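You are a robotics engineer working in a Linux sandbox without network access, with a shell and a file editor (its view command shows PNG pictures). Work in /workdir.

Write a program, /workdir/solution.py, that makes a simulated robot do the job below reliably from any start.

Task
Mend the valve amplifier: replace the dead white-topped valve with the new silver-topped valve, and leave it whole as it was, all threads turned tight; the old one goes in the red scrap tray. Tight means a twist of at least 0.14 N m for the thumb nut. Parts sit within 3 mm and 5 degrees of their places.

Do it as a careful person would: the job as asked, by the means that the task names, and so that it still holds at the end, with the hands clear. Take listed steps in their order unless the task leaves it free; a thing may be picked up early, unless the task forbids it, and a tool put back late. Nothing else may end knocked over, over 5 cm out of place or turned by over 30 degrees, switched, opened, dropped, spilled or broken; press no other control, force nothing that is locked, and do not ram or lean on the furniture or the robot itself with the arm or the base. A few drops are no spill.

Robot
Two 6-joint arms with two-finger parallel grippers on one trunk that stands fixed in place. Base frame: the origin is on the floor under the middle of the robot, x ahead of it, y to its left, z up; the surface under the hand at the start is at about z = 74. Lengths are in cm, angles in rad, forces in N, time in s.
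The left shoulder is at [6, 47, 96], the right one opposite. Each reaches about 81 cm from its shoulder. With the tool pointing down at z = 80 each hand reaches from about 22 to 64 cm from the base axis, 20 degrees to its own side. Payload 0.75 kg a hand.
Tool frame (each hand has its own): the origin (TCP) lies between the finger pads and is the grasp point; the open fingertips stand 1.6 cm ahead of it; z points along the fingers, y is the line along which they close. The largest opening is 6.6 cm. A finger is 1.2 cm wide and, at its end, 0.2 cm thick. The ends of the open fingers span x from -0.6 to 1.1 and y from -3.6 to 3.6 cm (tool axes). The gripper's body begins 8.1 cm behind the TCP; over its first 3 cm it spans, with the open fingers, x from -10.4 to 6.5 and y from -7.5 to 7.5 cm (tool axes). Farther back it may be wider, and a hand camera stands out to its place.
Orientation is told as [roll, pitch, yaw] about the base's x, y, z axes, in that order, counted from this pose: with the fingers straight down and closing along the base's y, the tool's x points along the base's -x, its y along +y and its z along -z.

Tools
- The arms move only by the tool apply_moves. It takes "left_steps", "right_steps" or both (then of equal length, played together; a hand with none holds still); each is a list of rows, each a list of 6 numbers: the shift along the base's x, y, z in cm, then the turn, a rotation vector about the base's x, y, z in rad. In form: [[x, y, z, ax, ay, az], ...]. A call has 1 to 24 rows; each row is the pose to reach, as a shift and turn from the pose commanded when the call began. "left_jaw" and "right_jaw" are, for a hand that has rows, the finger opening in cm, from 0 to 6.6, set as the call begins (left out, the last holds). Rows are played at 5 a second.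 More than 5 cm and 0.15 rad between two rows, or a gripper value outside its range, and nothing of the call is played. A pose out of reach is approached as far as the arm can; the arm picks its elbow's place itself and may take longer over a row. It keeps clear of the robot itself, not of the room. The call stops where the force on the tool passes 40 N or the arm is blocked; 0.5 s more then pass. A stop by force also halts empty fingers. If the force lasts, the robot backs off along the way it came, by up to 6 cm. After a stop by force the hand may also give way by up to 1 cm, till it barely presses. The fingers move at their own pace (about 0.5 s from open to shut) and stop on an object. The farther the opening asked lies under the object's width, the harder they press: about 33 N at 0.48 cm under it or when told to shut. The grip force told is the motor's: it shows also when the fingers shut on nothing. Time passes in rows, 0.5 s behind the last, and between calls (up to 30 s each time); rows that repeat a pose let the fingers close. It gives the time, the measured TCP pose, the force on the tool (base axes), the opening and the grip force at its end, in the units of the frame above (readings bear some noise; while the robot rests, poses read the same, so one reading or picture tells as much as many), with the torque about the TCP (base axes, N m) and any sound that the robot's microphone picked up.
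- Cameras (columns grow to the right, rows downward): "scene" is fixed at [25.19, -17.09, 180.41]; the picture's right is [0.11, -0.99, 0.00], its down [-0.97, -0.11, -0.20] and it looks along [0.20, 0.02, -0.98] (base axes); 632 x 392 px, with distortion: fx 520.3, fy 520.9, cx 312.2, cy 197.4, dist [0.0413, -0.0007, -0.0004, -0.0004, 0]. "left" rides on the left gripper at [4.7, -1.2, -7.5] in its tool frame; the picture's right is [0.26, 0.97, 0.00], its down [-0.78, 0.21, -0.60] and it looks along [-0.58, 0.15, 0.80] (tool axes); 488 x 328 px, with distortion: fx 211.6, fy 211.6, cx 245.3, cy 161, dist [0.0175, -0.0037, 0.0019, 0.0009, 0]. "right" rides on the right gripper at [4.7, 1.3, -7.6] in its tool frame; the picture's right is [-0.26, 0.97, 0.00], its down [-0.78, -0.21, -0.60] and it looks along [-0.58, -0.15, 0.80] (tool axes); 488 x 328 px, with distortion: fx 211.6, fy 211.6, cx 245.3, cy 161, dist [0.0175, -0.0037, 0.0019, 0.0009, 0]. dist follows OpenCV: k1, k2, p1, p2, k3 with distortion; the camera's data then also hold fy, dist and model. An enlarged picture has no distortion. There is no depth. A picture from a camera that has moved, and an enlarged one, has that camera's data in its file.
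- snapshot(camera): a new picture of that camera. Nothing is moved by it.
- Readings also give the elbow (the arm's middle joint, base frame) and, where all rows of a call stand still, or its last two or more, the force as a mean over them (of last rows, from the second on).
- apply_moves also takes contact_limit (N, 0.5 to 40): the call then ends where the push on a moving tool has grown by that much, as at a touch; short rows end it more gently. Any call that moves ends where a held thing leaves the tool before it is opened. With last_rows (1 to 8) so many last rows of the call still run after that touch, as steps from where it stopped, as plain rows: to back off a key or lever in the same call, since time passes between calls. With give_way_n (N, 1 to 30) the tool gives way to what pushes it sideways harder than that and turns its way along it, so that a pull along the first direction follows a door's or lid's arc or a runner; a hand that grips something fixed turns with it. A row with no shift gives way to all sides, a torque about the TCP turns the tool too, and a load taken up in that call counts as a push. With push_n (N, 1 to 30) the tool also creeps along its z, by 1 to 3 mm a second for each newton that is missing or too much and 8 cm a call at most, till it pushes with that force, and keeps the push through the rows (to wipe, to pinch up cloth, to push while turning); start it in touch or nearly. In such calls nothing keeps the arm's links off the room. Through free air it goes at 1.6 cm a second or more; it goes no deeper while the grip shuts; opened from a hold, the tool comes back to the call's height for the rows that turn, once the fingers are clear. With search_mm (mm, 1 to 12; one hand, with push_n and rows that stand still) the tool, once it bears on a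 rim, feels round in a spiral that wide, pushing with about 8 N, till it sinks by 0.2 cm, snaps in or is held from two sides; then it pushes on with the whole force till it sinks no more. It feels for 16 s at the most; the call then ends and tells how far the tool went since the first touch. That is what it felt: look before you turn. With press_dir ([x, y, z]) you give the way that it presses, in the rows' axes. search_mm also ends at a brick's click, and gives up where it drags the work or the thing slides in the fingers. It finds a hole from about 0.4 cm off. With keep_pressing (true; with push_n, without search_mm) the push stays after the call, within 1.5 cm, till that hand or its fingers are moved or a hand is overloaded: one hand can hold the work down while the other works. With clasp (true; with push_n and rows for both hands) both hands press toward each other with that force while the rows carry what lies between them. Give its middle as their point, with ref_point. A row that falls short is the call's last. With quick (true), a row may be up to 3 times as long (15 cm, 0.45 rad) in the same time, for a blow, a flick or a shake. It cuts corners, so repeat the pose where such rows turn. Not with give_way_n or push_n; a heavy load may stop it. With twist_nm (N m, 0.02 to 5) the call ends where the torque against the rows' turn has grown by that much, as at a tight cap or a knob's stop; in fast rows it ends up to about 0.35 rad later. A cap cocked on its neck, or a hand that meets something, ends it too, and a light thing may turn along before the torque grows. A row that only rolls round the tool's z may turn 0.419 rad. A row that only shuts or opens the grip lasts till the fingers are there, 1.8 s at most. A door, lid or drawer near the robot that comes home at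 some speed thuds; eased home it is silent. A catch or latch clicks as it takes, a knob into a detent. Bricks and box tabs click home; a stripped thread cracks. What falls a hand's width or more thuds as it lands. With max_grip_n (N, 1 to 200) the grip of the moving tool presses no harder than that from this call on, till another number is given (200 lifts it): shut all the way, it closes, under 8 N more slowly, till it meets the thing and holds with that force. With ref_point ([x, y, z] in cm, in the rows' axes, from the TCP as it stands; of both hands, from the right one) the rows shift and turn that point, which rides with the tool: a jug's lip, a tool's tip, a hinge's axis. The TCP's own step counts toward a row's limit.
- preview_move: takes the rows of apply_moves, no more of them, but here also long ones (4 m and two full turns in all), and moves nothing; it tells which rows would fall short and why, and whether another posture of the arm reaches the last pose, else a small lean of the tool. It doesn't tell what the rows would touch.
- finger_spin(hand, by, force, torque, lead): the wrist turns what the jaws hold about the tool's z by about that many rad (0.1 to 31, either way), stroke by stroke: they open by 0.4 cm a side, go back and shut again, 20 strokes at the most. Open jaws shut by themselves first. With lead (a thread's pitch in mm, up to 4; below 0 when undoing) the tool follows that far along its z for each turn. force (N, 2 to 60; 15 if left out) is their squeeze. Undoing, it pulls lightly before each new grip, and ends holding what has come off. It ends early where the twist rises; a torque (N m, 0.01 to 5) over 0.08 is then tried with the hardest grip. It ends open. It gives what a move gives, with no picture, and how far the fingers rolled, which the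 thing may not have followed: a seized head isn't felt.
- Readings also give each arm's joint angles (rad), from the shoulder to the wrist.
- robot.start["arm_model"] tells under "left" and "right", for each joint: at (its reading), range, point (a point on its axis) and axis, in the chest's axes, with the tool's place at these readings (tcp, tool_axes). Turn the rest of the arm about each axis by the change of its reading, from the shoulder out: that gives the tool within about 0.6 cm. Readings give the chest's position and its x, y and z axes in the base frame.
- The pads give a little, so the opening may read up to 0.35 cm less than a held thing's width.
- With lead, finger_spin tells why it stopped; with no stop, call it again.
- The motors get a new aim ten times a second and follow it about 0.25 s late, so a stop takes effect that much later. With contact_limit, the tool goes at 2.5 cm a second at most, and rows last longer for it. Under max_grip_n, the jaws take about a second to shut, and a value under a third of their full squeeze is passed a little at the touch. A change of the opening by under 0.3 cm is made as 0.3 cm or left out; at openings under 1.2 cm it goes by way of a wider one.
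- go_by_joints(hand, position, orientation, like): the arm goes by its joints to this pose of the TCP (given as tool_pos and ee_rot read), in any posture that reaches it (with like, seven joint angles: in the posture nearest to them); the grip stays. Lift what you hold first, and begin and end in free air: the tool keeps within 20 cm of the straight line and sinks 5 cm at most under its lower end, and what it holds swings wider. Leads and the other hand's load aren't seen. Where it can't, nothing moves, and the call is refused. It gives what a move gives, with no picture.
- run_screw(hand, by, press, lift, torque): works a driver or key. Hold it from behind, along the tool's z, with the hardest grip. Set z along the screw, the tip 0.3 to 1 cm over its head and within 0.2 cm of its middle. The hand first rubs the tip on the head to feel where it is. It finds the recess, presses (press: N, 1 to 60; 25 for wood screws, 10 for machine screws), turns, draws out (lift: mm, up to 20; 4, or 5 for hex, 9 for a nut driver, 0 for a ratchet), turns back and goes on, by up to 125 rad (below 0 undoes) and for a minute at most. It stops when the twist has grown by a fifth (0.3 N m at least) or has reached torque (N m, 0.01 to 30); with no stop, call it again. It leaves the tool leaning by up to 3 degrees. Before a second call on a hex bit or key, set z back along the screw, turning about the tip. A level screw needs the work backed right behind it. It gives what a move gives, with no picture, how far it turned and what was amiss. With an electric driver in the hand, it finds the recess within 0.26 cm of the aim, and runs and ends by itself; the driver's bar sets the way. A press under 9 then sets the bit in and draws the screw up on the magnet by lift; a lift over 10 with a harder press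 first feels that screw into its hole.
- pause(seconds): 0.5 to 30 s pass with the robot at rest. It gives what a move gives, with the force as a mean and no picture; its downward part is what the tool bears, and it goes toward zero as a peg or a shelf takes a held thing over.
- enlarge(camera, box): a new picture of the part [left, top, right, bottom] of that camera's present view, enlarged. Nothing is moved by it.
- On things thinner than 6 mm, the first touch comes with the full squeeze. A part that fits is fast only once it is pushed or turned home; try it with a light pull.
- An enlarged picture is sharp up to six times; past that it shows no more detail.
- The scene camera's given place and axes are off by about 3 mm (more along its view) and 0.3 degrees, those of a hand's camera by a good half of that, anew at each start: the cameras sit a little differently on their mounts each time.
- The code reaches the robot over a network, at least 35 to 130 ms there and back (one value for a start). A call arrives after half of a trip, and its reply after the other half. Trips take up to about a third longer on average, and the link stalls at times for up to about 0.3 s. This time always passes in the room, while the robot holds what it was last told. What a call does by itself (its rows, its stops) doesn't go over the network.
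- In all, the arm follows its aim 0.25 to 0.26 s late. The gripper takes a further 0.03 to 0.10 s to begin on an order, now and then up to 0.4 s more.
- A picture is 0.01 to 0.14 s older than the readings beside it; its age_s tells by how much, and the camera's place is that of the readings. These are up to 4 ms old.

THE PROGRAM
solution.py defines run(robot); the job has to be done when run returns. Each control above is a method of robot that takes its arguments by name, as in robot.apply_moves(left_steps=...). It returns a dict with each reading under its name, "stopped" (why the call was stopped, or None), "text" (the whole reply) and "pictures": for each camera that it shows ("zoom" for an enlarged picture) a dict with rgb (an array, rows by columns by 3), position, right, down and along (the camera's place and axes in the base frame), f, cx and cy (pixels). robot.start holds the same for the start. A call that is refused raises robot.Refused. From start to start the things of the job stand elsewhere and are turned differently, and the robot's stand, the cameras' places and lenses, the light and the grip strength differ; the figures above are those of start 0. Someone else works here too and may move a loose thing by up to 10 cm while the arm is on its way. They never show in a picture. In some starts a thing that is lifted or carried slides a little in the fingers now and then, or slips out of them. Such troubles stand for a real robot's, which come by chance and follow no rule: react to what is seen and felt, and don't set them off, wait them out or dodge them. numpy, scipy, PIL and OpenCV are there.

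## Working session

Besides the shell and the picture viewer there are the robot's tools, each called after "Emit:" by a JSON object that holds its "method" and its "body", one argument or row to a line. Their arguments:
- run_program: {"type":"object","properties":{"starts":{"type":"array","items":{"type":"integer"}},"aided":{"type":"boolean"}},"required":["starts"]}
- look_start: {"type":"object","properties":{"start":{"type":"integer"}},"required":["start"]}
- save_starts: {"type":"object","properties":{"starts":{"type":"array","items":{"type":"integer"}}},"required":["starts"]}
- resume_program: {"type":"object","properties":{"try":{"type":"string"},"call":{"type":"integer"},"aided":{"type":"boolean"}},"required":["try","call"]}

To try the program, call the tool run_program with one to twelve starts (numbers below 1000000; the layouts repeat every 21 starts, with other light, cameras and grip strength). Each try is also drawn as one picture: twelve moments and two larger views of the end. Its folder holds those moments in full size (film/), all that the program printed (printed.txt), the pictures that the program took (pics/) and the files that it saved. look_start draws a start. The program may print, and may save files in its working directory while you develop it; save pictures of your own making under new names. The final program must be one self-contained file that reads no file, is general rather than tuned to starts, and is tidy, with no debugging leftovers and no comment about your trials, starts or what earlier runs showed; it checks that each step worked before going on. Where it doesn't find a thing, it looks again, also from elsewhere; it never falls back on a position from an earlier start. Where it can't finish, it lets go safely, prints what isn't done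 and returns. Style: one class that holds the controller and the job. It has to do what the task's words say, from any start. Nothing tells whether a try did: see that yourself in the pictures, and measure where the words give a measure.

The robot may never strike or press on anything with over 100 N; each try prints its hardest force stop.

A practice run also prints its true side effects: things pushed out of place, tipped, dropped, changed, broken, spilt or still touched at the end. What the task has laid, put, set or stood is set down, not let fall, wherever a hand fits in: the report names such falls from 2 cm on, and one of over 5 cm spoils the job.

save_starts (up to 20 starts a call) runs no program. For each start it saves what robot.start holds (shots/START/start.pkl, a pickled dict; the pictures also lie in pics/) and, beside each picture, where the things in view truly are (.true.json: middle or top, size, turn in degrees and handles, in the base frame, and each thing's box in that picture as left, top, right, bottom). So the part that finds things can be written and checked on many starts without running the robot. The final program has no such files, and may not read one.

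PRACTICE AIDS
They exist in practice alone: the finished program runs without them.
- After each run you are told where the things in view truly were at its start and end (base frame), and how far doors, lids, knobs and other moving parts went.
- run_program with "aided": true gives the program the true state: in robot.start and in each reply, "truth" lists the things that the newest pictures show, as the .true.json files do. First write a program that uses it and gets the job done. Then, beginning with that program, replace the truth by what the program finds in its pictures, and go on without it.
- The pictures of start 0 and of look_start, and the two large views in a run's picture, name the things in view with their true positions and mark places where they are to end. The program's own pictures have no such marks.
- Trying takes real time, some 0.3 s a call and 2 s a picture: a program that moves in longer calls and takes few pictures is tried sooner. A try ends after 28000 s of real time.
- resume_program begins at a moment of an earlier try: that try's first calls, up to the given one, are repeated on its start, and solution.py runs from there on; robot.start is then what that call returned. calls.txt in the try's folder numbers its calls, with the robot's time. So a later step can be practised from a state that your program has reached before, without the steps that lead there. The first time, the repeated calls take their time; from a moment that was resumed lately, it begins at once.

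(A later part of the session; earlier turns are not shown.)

```bash
cd /workdir && sed -n 900,1320p /tmp/cand.py
```

```text
        heights, care = np.array([here[2, 3], goal[2, 3]]), 3 * bool(hand.held)
        for first, last in sorted(product(*rises), key=lambda rise: norm(rise) + care * max(heights + rise)):
            up, over = shifted(here, first * EZ), shifted(goal, last * EZ)
            for poses, arc in self.swings(hand, up if first else None, over):
                if all(self.clearance(points, T, scene) > 1.4 and apart(T) > least for T in poses):
                    swing = [self.solve(hand, T) for T in poses[1:]]
                    path = self.straight(hand, here, up, 2.5) * bool(first) + swing
                    path += (swing[-1:] + self.straight(hand, over, goal, 2)) * bool(last)
                    if within_range(path, .07) and np.abs(swing - arc[1:]).max() < .6:
                        return self.follow(hand, path, jaw=jaw)
        raise Trouble(f'the {hand.name} arm has no free way')

    def effort(self, hand, T, opening, scene, lift=0., askew=.02):
        """How awkward it is to work at T and to go straight up from there; infinite if it cannot be done.

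        Poses in which the hand has already had trouble count as awkward, so that it tries another way.
        """
        points, ahead = hand_points(opening), moved(self.bench() @ T, HAND_BODY)[:, 0]
        if ahead.min() < BODY_X + 2 or self.clearance(points, T, scene) < 0:
            return np.inf
        path = [self.solve(hand, shifted(T, height * EZ)) for height in (0, lift, lift + 4)]
        if not within_range(path, .04) or np.abs(path[2] - path[0]).max() > 1:
            return np.inf
        poses = [self.where(hand, q) for q in path]
        leaning = max(norm(gap(P, T)[3:]) for P in poses[:2])
        room = -1 if leaning > askew else min(self.clearance(points, P, scene) for P in poses)
        margins = (HIGHEST - path[0])[[1, 2, 4]]
        cramped = max(0, .8 - room) + np.maximum([.1, .3, .1] - margins, 0) @ [20, 4, 20] + .1 * abs(path[0][5])
        troubles = sum(norm(gap(T, P) * [1, 1, .2, 12, 12, 12]) < 3 for P in hand.balked)
        return np.inf if room < 0 else 20 * leaning + cramped + .3 * max(0, ahead.max() - FAR_X) + 1.5 * troubles

    def plan(self, thing, grips, goals, hands):
        """The easiest hand, grip and goal for a thing, of grips and goals given with their own costs.

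        A round thing arrives turned about its axis as suits the grip. Where the fingers reach below a thing,
        it is let go a little above its goal.
        """
        sort, scene, best = thing.sort, self.scene(without=thing), Record(cost=np.inf)

        def effort(hand, T, grip, give):
            short = lacking(T @ grip, sort.opening) * bool(give)
            return np.inf if short > give else short + self.effort(
                hand, shifted(T @ grip, short * EZ), sort.opening, scene, sort.guided * (T[2, 3] > 2), sort.askew)

        holder, goals = self.holder(thing), sorted(goals, key=lambda goal: goal[0])
        takes = [(cost + 3 * (hand is self.left), hand, grip) for hand in hands for cost, grip in grips]
        if holder:
            takes = [(0, holder, inv(holder.grip)) for _, grip in grips if abs(tilt(grip) - tilt(holder.grip)) < .3][:1]
        for so_far, hand, grip in sorted(takes, key=lambda take: take[0]):
            if not holder and so_far < best.cost:
                so_far += effort(hand, thing.T, grip, 0)
            spin = turned(0 if sort.folds else wrapped(np.arctan2(grip[0, 1], grip[1, 1]), np.pi))
            for cost, goal in takewhile(lambda goal: so_far + goal[0] < best.cost - .1, goals):
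                cost += so_far + effort(hand, goal @ spin, grip, 1)
                if cost < best.cost:
                    best = Record(cost=cost, hand=hand, grip=grip, goal=goal @ spin)
        return best

    def parking(self, thing, spot):
        """Free places on the table for a thing, each with a cost for lying off a spot or its mirror image.

        A long part stays the way round that it is on the amplifier, and may have to go farther for room.
        """
        sort, scene, places = thing.sort, self.scene(without=thing), []
        radius, yaws = (20, [0]) if sort.folds else (8, headings(8))
        for step, side, yaw in product(square(radius, 4), (1, -1), yaws):
            T = pose(([*spot, 0] + step) * [1, side, 1]) @ turned(yaw) @ sort.rests[0]
            points = moved(T, sort.points[:, :3])
            if distance(scene, points).min() > 3 and moved(self.bench(), points)[:, 0].min() > NEAR_X:
                places.append((.3 * norm(step) + (side < 0), T))
        return places

    def in_front(self, x, y, z, yaw=0., lean=0.):
        """A pose of the tool given in the robot's base frame, leaning the way that its camera looks."""
        return inv(self.bench()) @ pose([x, y, z]) @ grip_pose(0, yaw, -lean)

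    def stand_by(self, hand):
        self.travel(hand, self.in_front(27, -40 * hand.side, 104, .3 * hand.side), jaw=6.6)

    # -------------------------------------------------------------------------------------------- seeing

    def look(self, hand, focus=None, radius=None):
        """A view from a hand's camera: all of it, or enlarged to a ball round a point."""
        T, corners = self.where(hand) @ hand.mount, np.r_[0, 0, hand.size]
        if focus is not None:
            ahead = moved(inv(T), focus)
            half = np.clip(radius * hand.f / max(ahead[2], 1) / hand.size[1], 1 / 12, 1 / 2) * hand.size
            middle = np.clip(project(hand, ahead), half, hand.size - half)
            corners = np.r_[middle - half, middle + half]
        reply = self.robot.enlarge(camera=hand.name, box=[round(corner) for corner in corners])
        return make_view(reply['pictures']['zoom'], T, hand.cast)

    def screens(self, hand, held=True):
        """What of the robot, and of its load, may hide things from a hand's camera."""
        T = self.where(hand)
        screens = [(shape(finger_solids(self.width(hand))), T), (shape(self.other_hand(hand)), pose())]
        return screens + [(hand.held.sort.shape, T @ hand.grip)] if held and hand.held else screens

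    def calibrate(self, hand):
        """Find where the camera sits on the hand, from the fingers in its picture."""
        T = self.where(hand)
        view = self.look(hand, moved(T, EZ), 3.5)
        cov = np.diag([.17, .17, .17, .002, .002, .002]) ** 2
        found = match(finger_edges(self.width(hand)), T, cov, view, about=hand.mount[:3, 3])
        if found.score > .5:
            hand.mount = inv(found.T) @ view.T
        return found

    def locate(self, hand, views, slack=1.):
        """Learn where a hand is from how the amplifier and the block show in its views."""
        believed, origin = self.where(hand), np.zeros(3)

        def apparent(state):
            return offset(believed @ inv(self.where(hand, state=state)), pose(), origin)

        self.cov[42:, 42:] += np.diag([.01, .01, 0, .0007]) ** 2
        H = np.array([apparent(self.state + 1e-4 * change) / 1e-4 for change in np.eye(46)]).T
        S = H @ self.cov @ H.T + np.diag([.03, .03, .03, .001, .001, .001]) ** 2
        pieces, screens = list(CHASSIS), self.screens(hand)
        for thing in self.things.values():
            if thing.T is not None and (thing.fitted or thing.sort is BLOCK):
                pieces += placed(thing.sort.shape.pieces, thing.T)
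            elif thing.T is not None:
                screens.append((thing.sort.shape, thing.T))
        body = shape(pieces)
        found = match(body, pose(), S * slack ** 2, views[0], screens)
        if len(views) > 1:
            found = fit(body, pose(), 4 * S * slack ** 2, views, screens, start=found.T)
        found.good = found.score > .4 + 4 / max(found.support, 1)
        if found.good:
            gain = self.cov @ H.T @ np.linalg.inv(S)
            after = np.linalg.inv(np.linalg.inv(found.cov) + np.linalg.inv(S) * (1 - .25 / slack ** 2))
            self.cov = self.cov - gain @ (S - after) @ gain.T
            for _ in range(3):
                remaining = self.where(hand) @ inv(believed) @ found.T
                self.state = self.state + gain @ offset(remaining, pose(), origin)
        for view in views:
            view.T = self.where(hand) @ hand.mount
        return found

    def inspect(self, hand, views):
        """Measure how the held part sits in the fingers: about as it was taken, unless it has clearly slid."""
        sort, T, fingers = hand.held.sort, self.where(hand), self.screens(hand, held=False)
        pad, fits = moved(inv(hand.taken), PAD), []
        for shifts, pitch in ([.12, .025, .08], .015), ([.5, .025, .9], .12):
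            cov = doubt(hand.taken, shifts, [.005, pitch, .005])
            found = match(sort.shape, T @ hand.taken, cov, views[-1], fingers, pad, tries=600)
            fits.append(fit(sort.shape, T @ hand.taken, 4 * cov, views, fingers, pad, (3, 3), found.T))
        slid = fits[1].score > fits[0].score + .07
        found = fits[int(slid)]
        found.good = found.score > .35
        if found.good:
            hand.grip = inv(T) @ found.T
            hand.taken = hand.grip if slid else hand.taken
        return found

    def sight(self, hand, focus=None, radius=3., slack=1.):
        """Look, all round and closely at a point, and learn where the hand and what it holds are."""
        views = [self.look(hand)] + ([] if focus is None else [self.look(hand, focus, radius)])
        self.locate(hand, views, slack)
        if hand.held:
            self.inspect(hand, views)
        return views

    def spot(self, hand, thing, view, spread=.35, height=None):
        """Measure a thing that should be near its known place. One that rests on something keeps its height."""
        sort, screens = thing.sort, self.screens(hand) + [(self.scene(without=thing), pose())]
        height = thing.unrest if height is None else height
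        swing = .001 if is_round(sort, thing.T) else spread / min(6, 2 * sort.span)
        cov = doubt(thing.T, [spread, spread, height], [height / 10, height / 10, swing])
        found = match(sort.shape, thing.T, cov, view, screens, sort.middle, tries=600)
        good = found.score > .85 * sort.clear
        if good and sort.span > 3 and not (thing.fitted or is_round(sort, thing.T)):
            found = match_along(sort, found, cov, view, screens)
        found.good = good
        if good and not thing.fitted:
            step = np.r_[moved(found.T, sort.middle) - moved(thing.T, sort.middle), gap(found.T, thing.T)[3:]]
            axes = np.kron(np.eye(2), thing.T[:3, :3].T)
            thing.T = nudged(thing.T, axes @ (step * [1, 1, 0, 0, 0, 1]), sort.middle) if height < .1 else found.T
        return found

    def seek(self, hand, thing, view, centre, radius):
        """Look closely at the patches of a thing's colour that a view shows within a square, and within reach.

        A thing that has been lost may lie on top of another, or lean on it.
        """
        sort, screens = thing.sort, self.screens(hand) + [(self.scene(without=thing), pose())]
        floor = self.scene(without=thing, small=False) if radius < 20 else shape([])
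        spots, best = patches(sort, view, screens, centre, radius, floor), sort.clear
        ahead = moved(self.bench(), spots)[:, 0]
        for patch in spots[(ahead > NEAR_X - 6) & (ahead < FAR_X + 3)][:4]:
            close = self.look(hand, patch, 1.7 * sort.span + 1)
            found = recognise(sort, close, screens, patch)
            if found.support > 30:
                score, T, unrest = found.score, settled(found.T, sort, found.rest, patch[2] - sort.level), .04
                if thing.last is not None and sort.span > 3:
                    cov = doubt(T, [.8, .8, 1.2], [.15, .15, .1])
                    free = match(sort.shape, T, cov, close, screens, sort.middle, tries=4000)
                    if free.score > score + .08:
                        score, T, unrest = free.score, free.T, .4
                face = moved(T @ inv(found.rest), square(.5 * sort.size, .1 * sort.size) + sort.level * EZ)
                coloured = tint(close, face[in_sight(close, face, screens)], sort.colour).sum() / len(face)
                if score > best and coloured > .2:
                    best, thing.T, thing.unrest = score, T, unrest
            if best > sort.clear + .15:
                break
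        return thing.T is not None

    def seek_seated(self, hand, thing):
        """See whether a thing that was lost over a seat has dropped back onto it."""
        sort, block = thing.sort, self.things['block']
        seats = [thing.seat] + [block.T @ pose(BLOCK_Z * EZ)] * (sort is VALVE) if block.T is not None else [thing.seat]
        for seat in seats:
            if seat is not None and thing.last is not None and norm(thing.last[:2] - seat[:2, 3]) < 4:
                thing.T = shifted(seat, .4 * sort.entry * EZ)
                found = self.spot(hand, thing, self.look(hand, moved(seat, sort.middle), sort.span + 2), .15, .5)
                if found.score > sort.clear and found.support > 25 and norm((found.T - seat)[:2, 3]) < 1:
                    thing.T, thing.fitted = shifted(seat, (found.T - seat)[2, 3] * EZ), seat is thing.seat
                    return True
                thing.T = None
        return False

    def lookouts(self, hand):
        """Poses from which a hand's camera sees the table in front of the robot."""
        return [self.in_front(x, -y * hand.side, 108, 0, lean)
                for x, y, lean in ((33, 14, .12), (33, 14, -.15), (35, 36, -.15), (35, 36, .15))]

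    def find_amplifier(self, hand):
        for k in range(len(self.lookouts(hand))):
            self.travel(hand, self.lookouts(hand)[k], jaw=6.6)
            view, screens = self.look(hand), self.screens(hand)
            bench = self.bench()
            for patch in patches(AMPLIFIER, view, screens, view.T[:2, 3] + [20, 0], 36)[:3]:
                found, kept = recognise(AMPLIFIER, view, screens, patch, slack=7), (self.state.copy(), self.cov.copy())
                if found.score > .4 and found.support > 50:
                    T = bench @ found.T
                    self.state[42:] = T[0, 3], T[1, 3], 0, np.arctan2(T[1, 0], T[0, 0])
                    self.cov[42:, 42:] = np.diag([3, 3, .5, .1]) ** 2
                    if self.locate(hand, [self.look(hand)]).score > .62:
                        return
                    self.state, self.cov = kept
        raise Trouble('the amplifier was not found')

    def recall(self, thing):
        """Look for a thing if it is missing, first with the hand on the side where it was."""
        if thing.T is None and not self.holder(thing):
            leftward = thing.sort is TRAY if thing.last is None else moved(self.bench(), thing.last)[1] > 5
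            if not any(self.find(self.use(hand), thing) for hand in self.hands[::-1 if leftward else 1]):
                raise Trouble(f'the {thing.name} was not found')

    def find(self, hand, thing):
        """Look for a thing: round where it was last, then from one lookout after another."""
        middle = moved(inv(self.bench()), [42, -20 * hand.side, 74])
        places = [(lookout, middle, 30) for lookout in self.lookouts(hand)]
        if thing.last is not None:
            x, y, _ = moved(self.bench(), thing.last)
            above = [self.in_front(np.clip(x, 30, 50), y, 98, yaw) for yaw in (0, 2, -2)]
            places = [(T, thing.last, 16) for T in above if within_range(self.solve(hand, T))] + places
        for lookout, centre, radius in [(None, *places[0][1:])] + places:
            with suppress(Trouble):
                if lookout is not None:
                    self.travel(hand, lookout, jaw=6.6)
                view = self.sight(hand)[0]
                if self.seek_seated(hand, thing) or self.seek(hand, thing, view, centre, radius):
                    return True
        return False

    # ------------------------------------------------------------------------------------------ handling

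    def trim(self, hand, goal, point=PAD, turning=False, above=0., within=.003):
        """Bring a point of the tool to its place at goal, or to where the shoulder alone will lower it there.

        The wrist makes small corrections; for a large one, or one in height, the arm comes down anew.
        """
        weights, bias, free = np.diag([1, 1, 1, 0, 0, 20 * turning]), 0, [1, 3, 4, 5]
        for tries_left in range(6, -1, -1):
            T, change = self.where(hand), np.zeros(6)
            J = np.kron(np.eye(2), self.bench()[:3, :3].T) @ jacobian(self.joints(hand), hand.side, point)
            miss = np.r_[moved(goal, point) - moved(T, point), gap(goal, T)[3:]]
            change[free] = np.linalg.lstsq(weights @ J[:, free], weights @ miss, rcond=.002)[0]
            leaning = norm(gap(self.where(hand, self.solve(hand, goal)), shifted(T, J @ change))[3:5])
            change[1], low = 0, miss[2] + above
            coarse = abs(low) > .3 or np.abs(change[3:5]).max() > .03 or leaning > .04
            if not tries_left or not coarse and np.abs(change).max() < within:
                break
            if coarse and tries_left > 2:
                bias = np.clip(bias + .6 * low, -.6, .6)
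                aim = shifted(goal, (above + bias) * EZ)
                aim = shifted(aim, (moved(goal, point) - moved(self.where(hand, self.solve(hand, goal)), point)))
                self.glide(hand, shifted(aim, 1.2 * EZ))
                self.glide(hand, aim, .5)
            else:
                self.inch(hand, np.clip(change, -.03, .03), rows=1)
        if norm(miss[:3] + above * EZ) > .7 + above / 2:
            raise Trouble(f'the {hand.name} hand does not get to its place')

    def lower(self, hand, depth, point):
        """Lower a point of the tool by the shoulder alone, by a depth or till the tool bears on something."""
        steps = int(abs(depth) / .3) + 1
        for _ in range(steps):
            self.inch(hand, np.eye(6)[1] * -depth / steps / jacobian(self.joints(hand), hand.side, point)[2, 1], rows=1)
            if self.now[hand.name + '_contact_force'][2] > TOUCH:
                break

    def settle(self, hand, goal, point, turning=False, beyond=0.):
        """From just above, bring a point of the tool down to its place at goal, or try to bring it beyond."""
        self.trim(hand, goal, point, turning, HOVER)
        self.lower(hand, max(0, (moved(self.where(hand), point) - moved(goal, point))[2] + beyond), point)

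    def press(self, hand, goal, force):
        """Aim at a pose and as far beyond it, downward, as gives a force there."""
        q = self.solve(hand, goal)
        torques = -force * jacobian(q, hand.side, PAD)[2]
        hand.way = np.where(COMPLIANCE > 0, np.sign(torques), hand.way)
        command = q + lag(q, hand.side, hand.way) + COMPLIANCE * torques
        self.play(hand, np.linspace(hand.command, command, 5)[1:])

    def headroom(self, thing, T):
        """How far above a grip the fingertips are well clear of the thing."""
        top = (moved(thing.T, thing.sort.points[:, :3])[:, 2] + thing.sort.points[:, 3]).max()
        return top - moved(T, 1.68 * EZ)[2] + 1.8

    def approach(self, hand, thing, grip, spread=.4):
        """Put the open fingers round a thing, after a look at it from just above."""
        sort, expected, room = thing.sort, thing.T, self.headroom(thing, thing.T @ grip)
        self.travel(hand, shifted(thing.T @ grip, room * EZ), jaw=sort.opening)
        views = self.sight(hand, moved(thing.T, sort.middle), sort.span + 1.5)
        if not self.spot(hand, thing, views[1], .1 if thing.fitted else spread).good and not thing.fitted:
            self.lose(thing, thing.T)
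        if norm(gap(thing.T @ grip, expected @ grip)[:3]) > 2.5:
            raise Trouble(f'the {thing.name} has been moved')
        self.glide(hand, shifted(thing.T @ grip, (room - 1) * EZ))
        self.glide(hand, shifted(thing.T @ grip, HOVER * EZ), .8)
        self.settle(hand, thing.T @ grip, moved(inv(grip), NUT.middle) if sort is NUT else PAD)

    def forget(self, thing, T):
        """Note that a thing has to be looked for near a pose."""
        thing.T, thing.last, thing.fitted = None, moved(T, thing.sort.middle), False

    def lose(self, thing, T):
        self.forget(thing, T)
        raise Trouble(f'the {thing.name} is not where it was')

    def pinch(self, hand, thing):
        self.set_jaw(hand, 0)
        if abs(self.width(hand) - thing.sort.width) > .4:
            self.lose(thing, thing.T)

    def grasp(self, hand, thing, grip):
        """Shut the fingers on a thing; they centre it and square it to their faces."""
        self.pinch(hand, thing)
        astray = offset(inv(self.where(hand)) @ thing.T @ grip, pose(), PAD)
        hand.taken = hand.grip = nudged(pose(), astray * [1, 0, 1, 0, 1, 0], PAD) @ inv(grip)
        hand.held, thing.T, thing.unrest = thing, None, .04

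    def grips(self, sort):
        """Ways to take an upright part from above, each with a cost; a long part anywhere along it."""
        leans = (0,) if sort is NUT else (0, .15, -.15, .3, -.3)
        if not sort.folds:
            return [(abs(lean), grip_pose(sort.hold, yaw, lean) @ TIPS) for lean in leans for yaw in headings(8)]
        return [(abs(lean) + .5 * abs(along) + 2 * higher,
                 pose(along * EY) @ grip_pose(sort.hold - .35 + higher, side * np.pi / 2, lean) @ TIPS)
                for along, lean, higher, side in product((0, 2.5, -2.5, 5, -5), leans, (0, .35), (1, -1))]

    def holds(self, sort, slant):
        """Ways to take a thing whose axis slants by some angle, each with a cost."""
        if sort.folds:
            return self.grips(sort)
        back = pose(-max(.3, 1.4 - sort.width / 2) * EZ)
        return [(abs(lean) + 3 * abs(roll * np.sin(slant)),
                 grip_pose(sort.waist, flip + roll, np.cos(flip) * (lean - slant)) @ back)
                for lean, roll, flip in product((0, .25, -.25, .5, -.5, .7, -.7),
                                                (0, .25, -.25, .45, -.45, 1, -1, 1.57), (0, np.pi))]

    def take(self, thing, plan):
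        """Have a thing in a hand as planned, lifted clear."""
        if plan.cost == np.inf:
            raise Trouble(f'there is no good grip for the {thing.name}')
        hand = self.use(plan.hand)
        if not hand.held:
            self.approach(hand, thing, plan.grip)
            self.grasp(hand, thing, plan.grip)
            self.rise(hand, thing.sort.entry + .5, .4)
            self.rise(hand, (thing.sort.guided - thing.sort.entry) * thing.fitted + 1.5)
            thing.fitted = False
        return hand, plan.goal

    def fetch(self, thing, grips, goals, hands=None, easy=np.inf):
        """Take a thing in one of some grips that suits one of some goals; if that is not easy, move it first."""
        hands = hands or self.hands
        for limit in easy, np.inf, np.inf, np.inf, None:
            self.recall(thing)
            plan = self.plan(thing, grips, goals, hands)
            if thing.fitted or limit is None or plan.cost < limit:
                return self.take(thing, plan)
            self.rearrange(thing, grips[0][1], goals, hands)

    def rearrange(self, thing, grip, goals, hands):
        """Move a thing that lies badly to where a grip is easy, and turn it as near to its usual pose as can be."""
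        sort, scene = thing.sort, self.scene(without=thing)

        def effort(hand, T):
            return min(6, self.effort(hand, shifted(T @ grip, .4 * EZ), sort.opening, scene, askew=sort.askew))

        user, holder = min(hands, key=lambda hand: min(effort(hand, T) for _, T in goals)), self.holder(thing)
        turns = [(10 * (slant - sort.slants[0]), rest) for slant, rest in zip(sort.slants, sort.rests)]
        turns += [(1.5, resting(sort, slant)) for slant in (.25, -.25) if len(sort.slants) > 1]
        places = [(cost + far + 2 * effort(user, T), T @ inv(sort.rests[0]))
                  for far, spot in ((0, (-10, -27)), (2, (-14, -7))) for cost, T in self.parking(thing, spot)]
        holds = [(0, inv(holder.grip))] if holder else self.holds(sort, tilt(thing.T))
        places = [(cost + more, T @ rest) for cost, T in places for more, rest in turns]
        plan = self.plan(thing, holds, places, self.hands)
        if plan.cost == np.inf and not holder:
            return self.shove(thing)
        self.set_down(*self.take(thing, plan))
        self.forget(thing, thing.T)

    def pushes(self, thing, scene):
        """The free ways along which a thing can be pushed, each with a cost: best to more room, along its length."""
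        points, own = moved(thing.T, thing.sort.points[:, :3]), np.arctan2(thing.T[1, 1], thing.T[0, 1])
        for yaw, far in product(np.r_[headings(8), headings(4) + own], (4, 9, 15)):
```

```bash
cd /workdir && sed -n 1320,1730p /tmp/cand.py
```

```text
        for yaw, far in product(np.r_[headings(8), headings(4) + own], (4, 9, 15)):
            way = rot(yaw * EZ) @ EX
            rooms = [distance(scene, points + way * part).min() for part in np.linspace(0, far, far)]
            now, then = (moved(self.bench(), points + way * part)[:, 0] for part in (0, far))
            if min(rooms) > min(0, rooms[0]) - .1 and min(NEAR_X, now.min() - .5) < then.min() and then.max() < FAR_X:
                yield .2 * (far + then.mean()) - 3 * min(rooms[-1], 4) - np.ptp(points @ way), yaw, far

    def shove(self, thing):
        """With the fingertips, push a thing away that lies too near something for any grip."""
        sort, scene, best = thing.sort, self.scene(without=thing), Record(cost=np.inf)
        points, middle = moved(thing.T, sort.points[:, :3]), moved(thing.T, sort.middle)
        middle[2] = min(middle[2], points[:, 2].min() + .6)
        stances = [(2 * norm([roll, pitch]) + 5 * abs(aside) + abs(np.sin(turn)),
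                    pose(aside * EY, rot([roll, pitch, 0])) @ grip_pose(1.08, turn) @ pose(-.35 * EX))
                   for roll, pitch, turn, aside in product(np.linspace(-.5, .5, 9), np.linspace(-.5, .5, 5),
                                                           headings(4), (0, .4, -.4))]
        stances = [(cost, shifted(T, lacking(T, 1.2) * EZ)) for cost, T in stances]
        for (cost, yaw, far), (more, stance), hand in product(sorted(self.pushes(thing, scene)), stances, self.hands):
            cost += more + 3 * (hand is self.left)
            if cost < best.cost - .1:
                T, way = pose(middle) @ turned(yaw) @ stance, rot(yaw * EZ) @ EX
                fingers = moved(T, hand_points(1.2)[:, :3])
                touch = (points @ way).min() - (fingers[fingers[:, 2] < points[:, 2].max() + .5] @ way).max()
                path = [shifted(T, way * (touch + part)) for part in np.linspace(-.8, far, 2 + far // 3)]
                for T in path:
                    cost += self.effort(hand, T, 1.2, scene) / len(path) if cost < best.cost else 0
                if cost < best.cost:
                    best = Record(cost=cost, hand=hand, start=path[0], end=path[-1], place=shifted(thing.T, far * way))
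        if best.cost == np.inf:
            raise Trouble(f'the {thing.name} cannot be reached')
        hand = self.use(best.hand)
        self.travel(hand, shifted(best.start, 5 * EZ), jaw=1.2)
        self.sight(hand)
        self.forget(thing, best.place)
        self.glide(hand, shifted(best.start, 1.5 * EZ))
        self.glide(hand, shifted(best.start, HOVER * EZ), .4)
        self.settle(hand, best.start, PAD)
        self.glide(hand, best.end, .6)
        self.rise(hand, 5)

    def use(self, hand):
        """Get the other hand out of this one's way."""
        other = self.left if hand is self.right else self.right
        if -other.side * moved(self.bench(), self.where(other)[:3, 3])[1] < 36:
            self.stand_by(other)
        return hand

    def release(self, hand, T):
        """Let go of the held thing, which now stands at T, and draw back to where the camera sees it."""
        thing = hand.held
        self.set_jaw(hand, thing.sort.opening)
        hand.held, thing.T = None, T
        self.rise(hand, self.headroom(thing, self.where(hand)))
        views = self.sight(hand, moved(T, thing.sort.middle), thing.sort.span + 1.5)
        if not self.spot(hand, thing, views[1], .1 if thing.fitted else .5).good:
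            self.lose(thing, T)

    def set_down(self, hand, goal):
        """Lower the held thing onto what is under its goal, and let go."""
        sort = hand.held.sort
        self.travel(hand, shifted(goal @ inv(hand.grip), 2.5 * EZ))
        self.sight(hand)
        short = lacking(goal @ inv(hand.grip), sort.width)
        T = shifted(goal @ inv(hand.grip), short * EZ)
        self.glide(hand, shifted(T, 1.5 * EZ))
        self.glide(hand, shifted(T, HOVER * EZ), .4)
        self.lower(hand, max(0, gap(self.where(hand), T)[2] + .25), PAD)
        if lacking(shifted(T, -.1 * EZ), sort.width):
            self.lower(hand, -.25, PAD)
        astray = moved(self.where(hand) @ hand.grip, sort.middle) - moved(goal, sort.middle)
        if astray[2] > short + 1.5:
            raise Trouble(f'something is in the way of the {hand.held.name}')
        self.release(hand, shifted(goal, astray * [1, 1, 0]))

    def height_over(self, hand, seat):
        """How high the held part is over its seat. The arm bends when it presses, so this is not kept."""
        kept, mouth = (self.state, self.cov.copy()), hand.held.sort.mouth
        self.sight(hand, slack=2.5)
        height = moved(self.where(hand) @ hand.grip, mouth)[2] - moved(seat, mouth)[2]
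        self.state, self.cov = kept
        return height

    def engage(self, hand, seat, feel=False):
        """Start the held part onto the pins or into the hole of its seat, trying round about if it sticks.

        With feel it is twisted, each way in turn, till its pins drop in. Gives the seat, turned as the part then is.
        """
        sort = hand.held.sort
        focus, keyed = moved(seat, sort.mouth + sort.entry * EZ), sort.folds == 2

        def over(height):
            return shifted(seat, height * EZ) @ inv(hand.grip)

        self.travel(hand, over(sort.guided + 2.4))
        self.sight(hand, focus, sort.span + 2)
        self.glide(hand, over(sort.guided + 1.4))
        for k, aside in enumerate(np.vstack([np.zeros((3, 3)), .13 * circle(6)[[0, 3, 1, 4, 2, 5]], .25 * circle(6)])):
            self.glide(hand, over(sort.entry + 1.4))
            self.glide(hand, over(sort.entry + HOVER), .4)
            self.sight(hand, focus, sort.span + 2)
            point = moved(hand.grip, sort.mouth)
            self.settle(hand, shifted(over(sort.entry), aside), point, keyed, beyond=1)
            if feel:
                self.twist_in(hand, point, np.sign(hand.command[5]) * (-1) ** (k + 1))
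            if self.height_over(hand, seat) < sort.started:
                return seat @ turned(0 if keyed else gap(self.where(hand) @ hand.grip, seat)[5])
        raise Trouble(f'the {hand.held.name} does not go onto its seat')

    def twist(self, hand):
        """The torque that holds the tool back from turning about its z."""
        return -np.dot(self.now[hand.name + '_torque'], (self.bench() @ self.where(hand))[:3, 2])

    def twist_in(self, hand, point, way):
        """Turn a valve that bears on its pins till they catch in their holes."""
        for _ in range(16):
            self.roll(hand, .07 * way)
            if abs(self.twist(hand)) > .18:
                self.roll(hand, -.05 * way)
                return self.lower(hand, .4, point)

    def push_home(self, hand, seat, force):
        """Press the engaged part down onto its seat, and see that it is there."""
        for share in (.3, .7, 1):
            self.press(hand, seat @ inv(hand.grip), share * force)
        height = self.height_over(hand, seat)
        self.press(hand, shifted(seat, height * EZ) @ inv(hand.grip), 0)
        if height > .45:
            raise Trouble(f'the {hand.held.name} does not go home')
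    # ----------------------------------------------------------------------------------------------- job

    def survey(self):
        """Calibrate the cameras and find the amplifier, the block, the new valve and the tray."""
        for hand in self.left, self.right:
            self.stand_by(hand)
            self.calibrate(hand)
        self.find_amplifier(self.right)
        for name in 'block', 'new valve', 'tray':
            self.recall(self.things[name])

    def stand_valve(self):
        """Pick the new valve up slantwise and stand it in the block, where it can be taken from above."""
        valve, block = self.things['new valve'], self.things['block']
        grips = [(3 * (slant - .95), grip_pose(VALVE.waist, 0, -slant) @ pose(-.2 * EZ)) for slant in (.95, 1.1)]
        grips += self.grips(VALVE) if self.by_top(valve) else []
        goals = [(0, block.T @ pose(BLOCK_Z * EZ) @ turned(yaw)) for yaw in headings(24)]
        hand, seat = self.fetch(valve, grips, goals, [self.right], easy=3)
        seat = self.engage(hand, seat)
        self.push_home(hand, seat, 2)
        self.release(hand, seat)

    def nut_grip(self, nut):
        """The grip on a nut on its stud: the lower the nut, the higher, to stay off the cage."""
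        return grip_pose(NUT.hold + (NUT_Z + LEAD * THREAD - nut.T[2, 3]) / 2, 0) @ TIPS

    def park(self, name, spot):
        """Take a part off the amplifier and stand it on the table."""
        thing = self.things[name]
        self.recall(thing)
        if thing.T is None or thing.T[2, 3] > DECK_Z - 1:
            self.set_down(*self.fetch(thing, self.grips(thing.sort), self.parking(thing, spot)))

    def wound(self, hand, T, grip, angle):
        """A round part's pose, turned so that the last joint reads an angle in a grip on it."""
        return T @ turned(hand.side * (self.solve(hand, T @ grip)[5] - angle))

    def stroke(self, hand, angle):
        """Turn the last joint to an angle while the others rest."""
        rest = self.eased(hand)
        self.play(hand, [rest, rest + ROLL * (angle - rest[5])])

    def spin(self, hand, nut, way):
        """Give a nut a full stroke: way is 1 to tighten and -1 to undo."""
        self.pinch(hand, nut)
        self.stroke(hand, way * hand.side * STROKE)
        nut.screwed += 2 * way * STROKE
        nut.T = shifted(nut.seat, LEAD * np.clip(THREAD - nut.screwed, 0, THREAD) * EZ)

    def centre(self, hand, nut, above, within):
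        grip = self.nut_grip(nut)
        nut.T = self.wound(hand, nut.T, grip, self.joints(hand)[5])
        self.trim(hand, nut.T @ grip, moved(inv(grip), NUT.middle), above=above, within=within)

    def regrip(self, hand, nut, angle):
        """Open the fingers and turn them back to an angle, keeping them round a nut and above the cage."""
        self.set_jaw(hand, NUT.opening)
        self.centre(hand, nut, .18, .02)
        self.stroke(hand, angle)
        self.centre(hand, nut, 0, .008)

    def reach_nut(self, nut, way):
        """Put a hand round a nut on its stud, wound up for a stroke."""
        grip = self.nut_grip(nut)
        hand = self.use(min(self.hands, key=lambda hand: 3 * (hand is self.left) + self.effort(
            hand, self.wound(hand, nut.T, grip, 0) @ grip, NUT.opening, self.scene(without=nut), NUT.entry, NUT.askew)))
        nut.T = self.wound(hand, nut.T, grip, -way * hand.side * STROKE)
        self.approach(hand, nut, grip)
        return hand

    def undo(self, name, spot):
        """Spin a thumb nut off its stud and stand it on the table."""
        nut = self.things[name]
        self.recall(nut)
        if nut.fitted:
            hand = self.reach_nut(nut, -1)
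            for _ in range(12):
                self.spin(hand, nut, -1)
                if nut.screwed < -STROKE and self.comes_off(hand, nut):
                    break
                self.regrip(hand, nut, hand.side * STROKE)
            else:
                raise Trouble(f'the {name} does not come off')
        self.park(name, spot)

    def comes_off(self, hand, nut):
        """Pull lightly at a nut in the fingers, and keep it if it follows."""
        grip = self.nut_grip(nut)
        seat = nut.T = self.wound(hand, nut.T, grip, self.joints(hand)[5])
        self.grasp(hand, nut, grip)
        for _ in range(2):
            self.rise(hand, 1.2, .3)
        nut.fitted = self.height_over(hand, seat) < .5
        if nut.fitted:
            hand.held, nut.T = None, seat
        return not nut.fitted

    def do_up(self, name):
        """Start a thumb nut on its stud, spin it down tight, and tighten it once more from a fresh grip."""
        nut = self.things[name]
        self.recall(nut)
        if nut.fitted:
            hand = self.reach_nut(nut, 1)
        else:
            hand, _ = self.fetch(nut, self.grips(NUT), [(0, nut.seat @ turned(yaw)) for yaw in headings(8)])
            self.engage(hand, self.wound(hand, nut.seat, inv(hand.grip), -hand.side * STROKE))
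            hand.held, nut.fitted, nut.screwed, nut.T = None, True, 0, shifted(nut.seat, LEAD * THREAD * EZ)
            self.roll(hand, hand.side * STROKE - hand.command[5])
            nut.screwed = 2 * STROKE
            self.regrip(hand, nut, -hand.side * STROKE)
        tight = 0
        for _ in range(11):
            if nut.screwed + 3 * STROKE < THREAD:
                self.spin(hand, nut, 1)
            else:
                tight += self.tighten(hand, nut, tight)
            if tight == 2:
                self.set_jaw(hand, NUT.opening)
                return self.rise(hand, 4)
            self.regrip(hand, nut, -hand.side * STROKE)
        raise Trouble(f'the {name} does not get tight')

    def tighten(self, hand, nut, seated):
        """Turn a nut on in small steps, for a stroke at the most, and tell whether it has got tight.

        The twist as read includes the wrist's friction. Weak fingers slip before it is well over the least,
        and then creep off the nut.
        """
        twists = [0] * 7
        self.pinch(hand, nut)
        while hand.side * hand.command[5] < STROKE - .25 and self.width(hand) > NUT.width - .13:
            self.roll(hand, hand.side * (.09 if seated or max(twists[-2:]) > .11 else .25))
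            twists.append(self.twist(hand))
            if np.mean(twists[-2:]) > TIGHT + .13 or np.mean(twists[-7:]) > TIGHT + .02:
                return True
        return False

    def find_dead(self):
        """Tell the dead valve by its white top; a silver top mirrors the room and is mostly dark."""
        hand, valves = self.use(self.right), [self.things[side + ' valve'] for side in ('right', 'left')]
        for yaw in np.pi / 2, -np.pi / 2, 0:
            self.travel(hand, grip_pose(18, yaw, -.2), jaw=6.6)
            view = self.sight(hand)[0]
            tops = [moved(valve.T, square(.5, .1) + 7 * EZ) for valve in valves]
            if in_sight(view, np.vstack(tops), self.screens(hand)).all():
                light = [np.percentile(colours(view, top).sum(1), 30) for top in tops]
                if max(light) > 1.5 * min(light):
                    self.dead = valves[int(np.argmax(light))]
                    self.things['new valve'].seat = self.dead.seat
                    return
        raise Trouble('the dead valve cannot be told from the good one')

    def hand_over(self, valve):
        """Pull a valve from its socket with the right hand, and pass it to the left one."""
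        right, left = self.hands
        middle = pose(moved(inv(self.bench()), [34, 2, 92]))
        goals = [(skew, middle @ turned(-1.6 - skew) @ VALVE.rests[0] @ turned(roll))
                 for skew in (0, .4) for roll in headings(8)]
        _, goal = self.fetch(valve, self.grips(VALVE), goals, [right])
        self.travel(right, goal @ inv(right.grip))
        self.sight(right)
        T, grip = self.where(right) @ right.grip, grip_pose(1.2, 0, -1.8)
        valve.T, valve.unrest = T @ turned(np.arctan2(-T[2, 1], -T[2, 0])), .4
        self.approach(left, valve, grip, .6)
        self.grasp(left, valve, grip)
        self.set_jaw(right, 5)
        right.held = None
        self.glide(right, self.where(right) @ pose(-7 * EZ), 1.5)
        self.stand_by(right)

    def scrap(self, may_wait):
        """Lay the dead valve in the tray, which only the left hand reaches.

        If it has fallen among the parts on the table, it may wait there till they are back in their places.
        """
        valve, tray, holds = self.dead, self.things['tray'], self.holds(VALVE, np.pi / 2)
        lying = [pose(.75 * EZ) @ turned(yaw) @ pose(-1.85 * EX) @ VALVE.rests[0] for yaw in (np.pi / 2, -np.pi / 2)]
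        self.recall(tray)
        self.recall(valve)
        if valve.T is not None:
            x, y, z = np.abs(moved(inv(tray.T) @ valve.T, VALVE.middle))
            if z < 3 and (may_wait or x < 4 and y < 6):
                return
        if valve.fitted or self.by_top(valve):
            self.hand_over(valve)
        self.fetch(valve, holds, [(0, tray.T @ T) for T in lying], [self.left])
        self.travel(self.left, pose(tray.T[:3, 3] + 16 * EZ) @ grip_pose(0, -np.pi / 2))
        self.forget(tray, tray.T)
        self.recall(tray)
        self.set_down(*self.fetch(valve, holds, [(0, tray.T @ T) for T in lying], [self.left]))

    def refit(self, name, force):
        """Take a part from the table and push it home on its seat, a long one the way round that it was."""
        thing = self.things[name]
        yaws = (0, np.pi) if thing.sort.folds else headings(8)
        goals = [(yaw * thing.sort.folds, thing.seat @ turned(yaw)) for yaw in yaws]
        hand, seat = self.fetch(thing, self.grips(thing.sort), goals)
        seat = self.engage(hand, seat, feel=thing.sort is VALVE)
        self.push_home(hand, seat, force)
        thing.fitted = True
        self.release(hand, seat)

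    def plug_in(self):
        """Plug the new valve in, after standing it up again if it has fallen."""
        valve = self.things['new valve']
        self.recall(valve)
        if not self.by_top(valve) if valve.T is None else tilt(valve.T) > .5:
            self.stand_valve()
        self.refit(valve.name, 20)

    def steps(self):
        return [('find the things', self.survey),
                ('stand the new valve up', self.stand_valve),
                ('undo the right nut', self.undo, 'right nut', (-11, -21)),
                ('undo the left nut', self.undo, 'left nut', (-11, -15.5)),
                ('lift the cage off', self.park, 'cage', (-17, 2)),
                ('pull the right cap', self.park, 'right cap', (-16, -14.5)),
                ('pull the left cap', self.park, 'left cap', (-16, -19.5)),
                ('lift the retainer off', self.park, 'retainer', (-8, -33)),
                ('find the dead valve', self.find_dead),
                ('take the dead valve out', self.scrap, True),
                ('plug the new valve in', self.plug_in),
                ('put the retainer back', self.refit, 'retainer', 4),
                ('push the left cap on', self.refit, 'left cap', 20),
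                ('push the right cap on', self.refit, 'right cap', 20),
                ('put the cage back', self.refit, 'cage', 4),
                ('tighten the right nut', self.do_up, 'right nut'),
                ('tighten the left nut', self.do_up, 'left nut'),
                ('put the dead valve in the tray', self.scrap, False)]

    def recover(self):
        """After a trouble, note what has left the fingers, and get the hands off the work."""
        self.cov[42:, 42:] += np.diag([.4, .4, 0, .015]) ** 2
        for hand in self.hands:
            hand.balked.append(self.where(hand))
            if hand.held and abs(self.width(hand) - hand.held.sort.width) > .5:
                hand.held.last, hand.held.fitted, hand.held = self.where(hand)[:3, 3], False, None
            with suppress(Trouble, self.robot.Refused):
                if not hand.held and self.width(hand) < 6:
                    self.set_jaw(hand, min(6.6, self.width(hand) + 1.2))
                if hand.adrift:
                    self.anchor(hand)
                if self.where(hand)[2, 3] < 18:
                    self.rise(hand, 3)

    def put_away(self, hand):
        """Set down what a hand holds. A valve held from above cannot be laid, and goes where it came from."""
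        thing = hand.held
        if thing and not self.by_top(thing):
            self.rearrange(thing, inv(hand.grip), [(0, pose())], [hand])
        elif thing is self.things['new valve']:
            self.stand_valve()
        elif thing:
            self.refit(thing.name, 20)

    def attempt(self, step, *arguments):
        """Do a step. After a trouble take it up again from where things then are, now and then with a new grip."""
        for tries in range(1, 11):
            try:
                for hand in self.hands if tries % 4 == 0 else ():
                    self.put_away(hand)
                step(*arguments)
                return True
            except (Trouble, self.robot.Refused) as trouble:
                print(f'Trouble: {trouble}.')
                self.recover()
        return False

    def withdraw(self, hand):
        self.put_away(hand)
        self.stand_by(hand)

    def mend(self):
        steps = self.steps()
        while steps and self.attempt(*steps[0][1:]):
            steps.pop(0)
        for hand in self.hands:
            self.attempt(self.withdraw, hand)
        print('Not done: ' + ', '.join(step[0] for step in steps) + '.' if steps else 'The amplifier is mended.')


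def run(robot):
    Mender(robot).mend()
```

```bash
cd /workdir && head -2 src/h_job.py && sed -i '1s/^/\n/' src/h_job.py && cat src/[a-h]_*.py > solution.py && awk 'length>120' solution.py; python3 -m py_compile solution.py && diff solution.py /tmp/final_067.py; cp solution.py /tmp/final_072.py
```

```text
    # ----------------------------------------------------------------------------------------------- job

961c961
<         A long part stays the way round that it is on the amplifier, and may have to go farther for room.
---
>         A long part stays the way round that it is on the amplifier.
964,965c964
<         radius, yaws = (20, [0]) if sort.folds else (8, headings(8))
<         for step, side, yaw in product(square(radius, 4), (1, -1), yaws):
---
>         for step, side, yaw in product(square(8, 4), (1, -1), headings(1 if sort.folds else 8)):
1448d1446
< 
```

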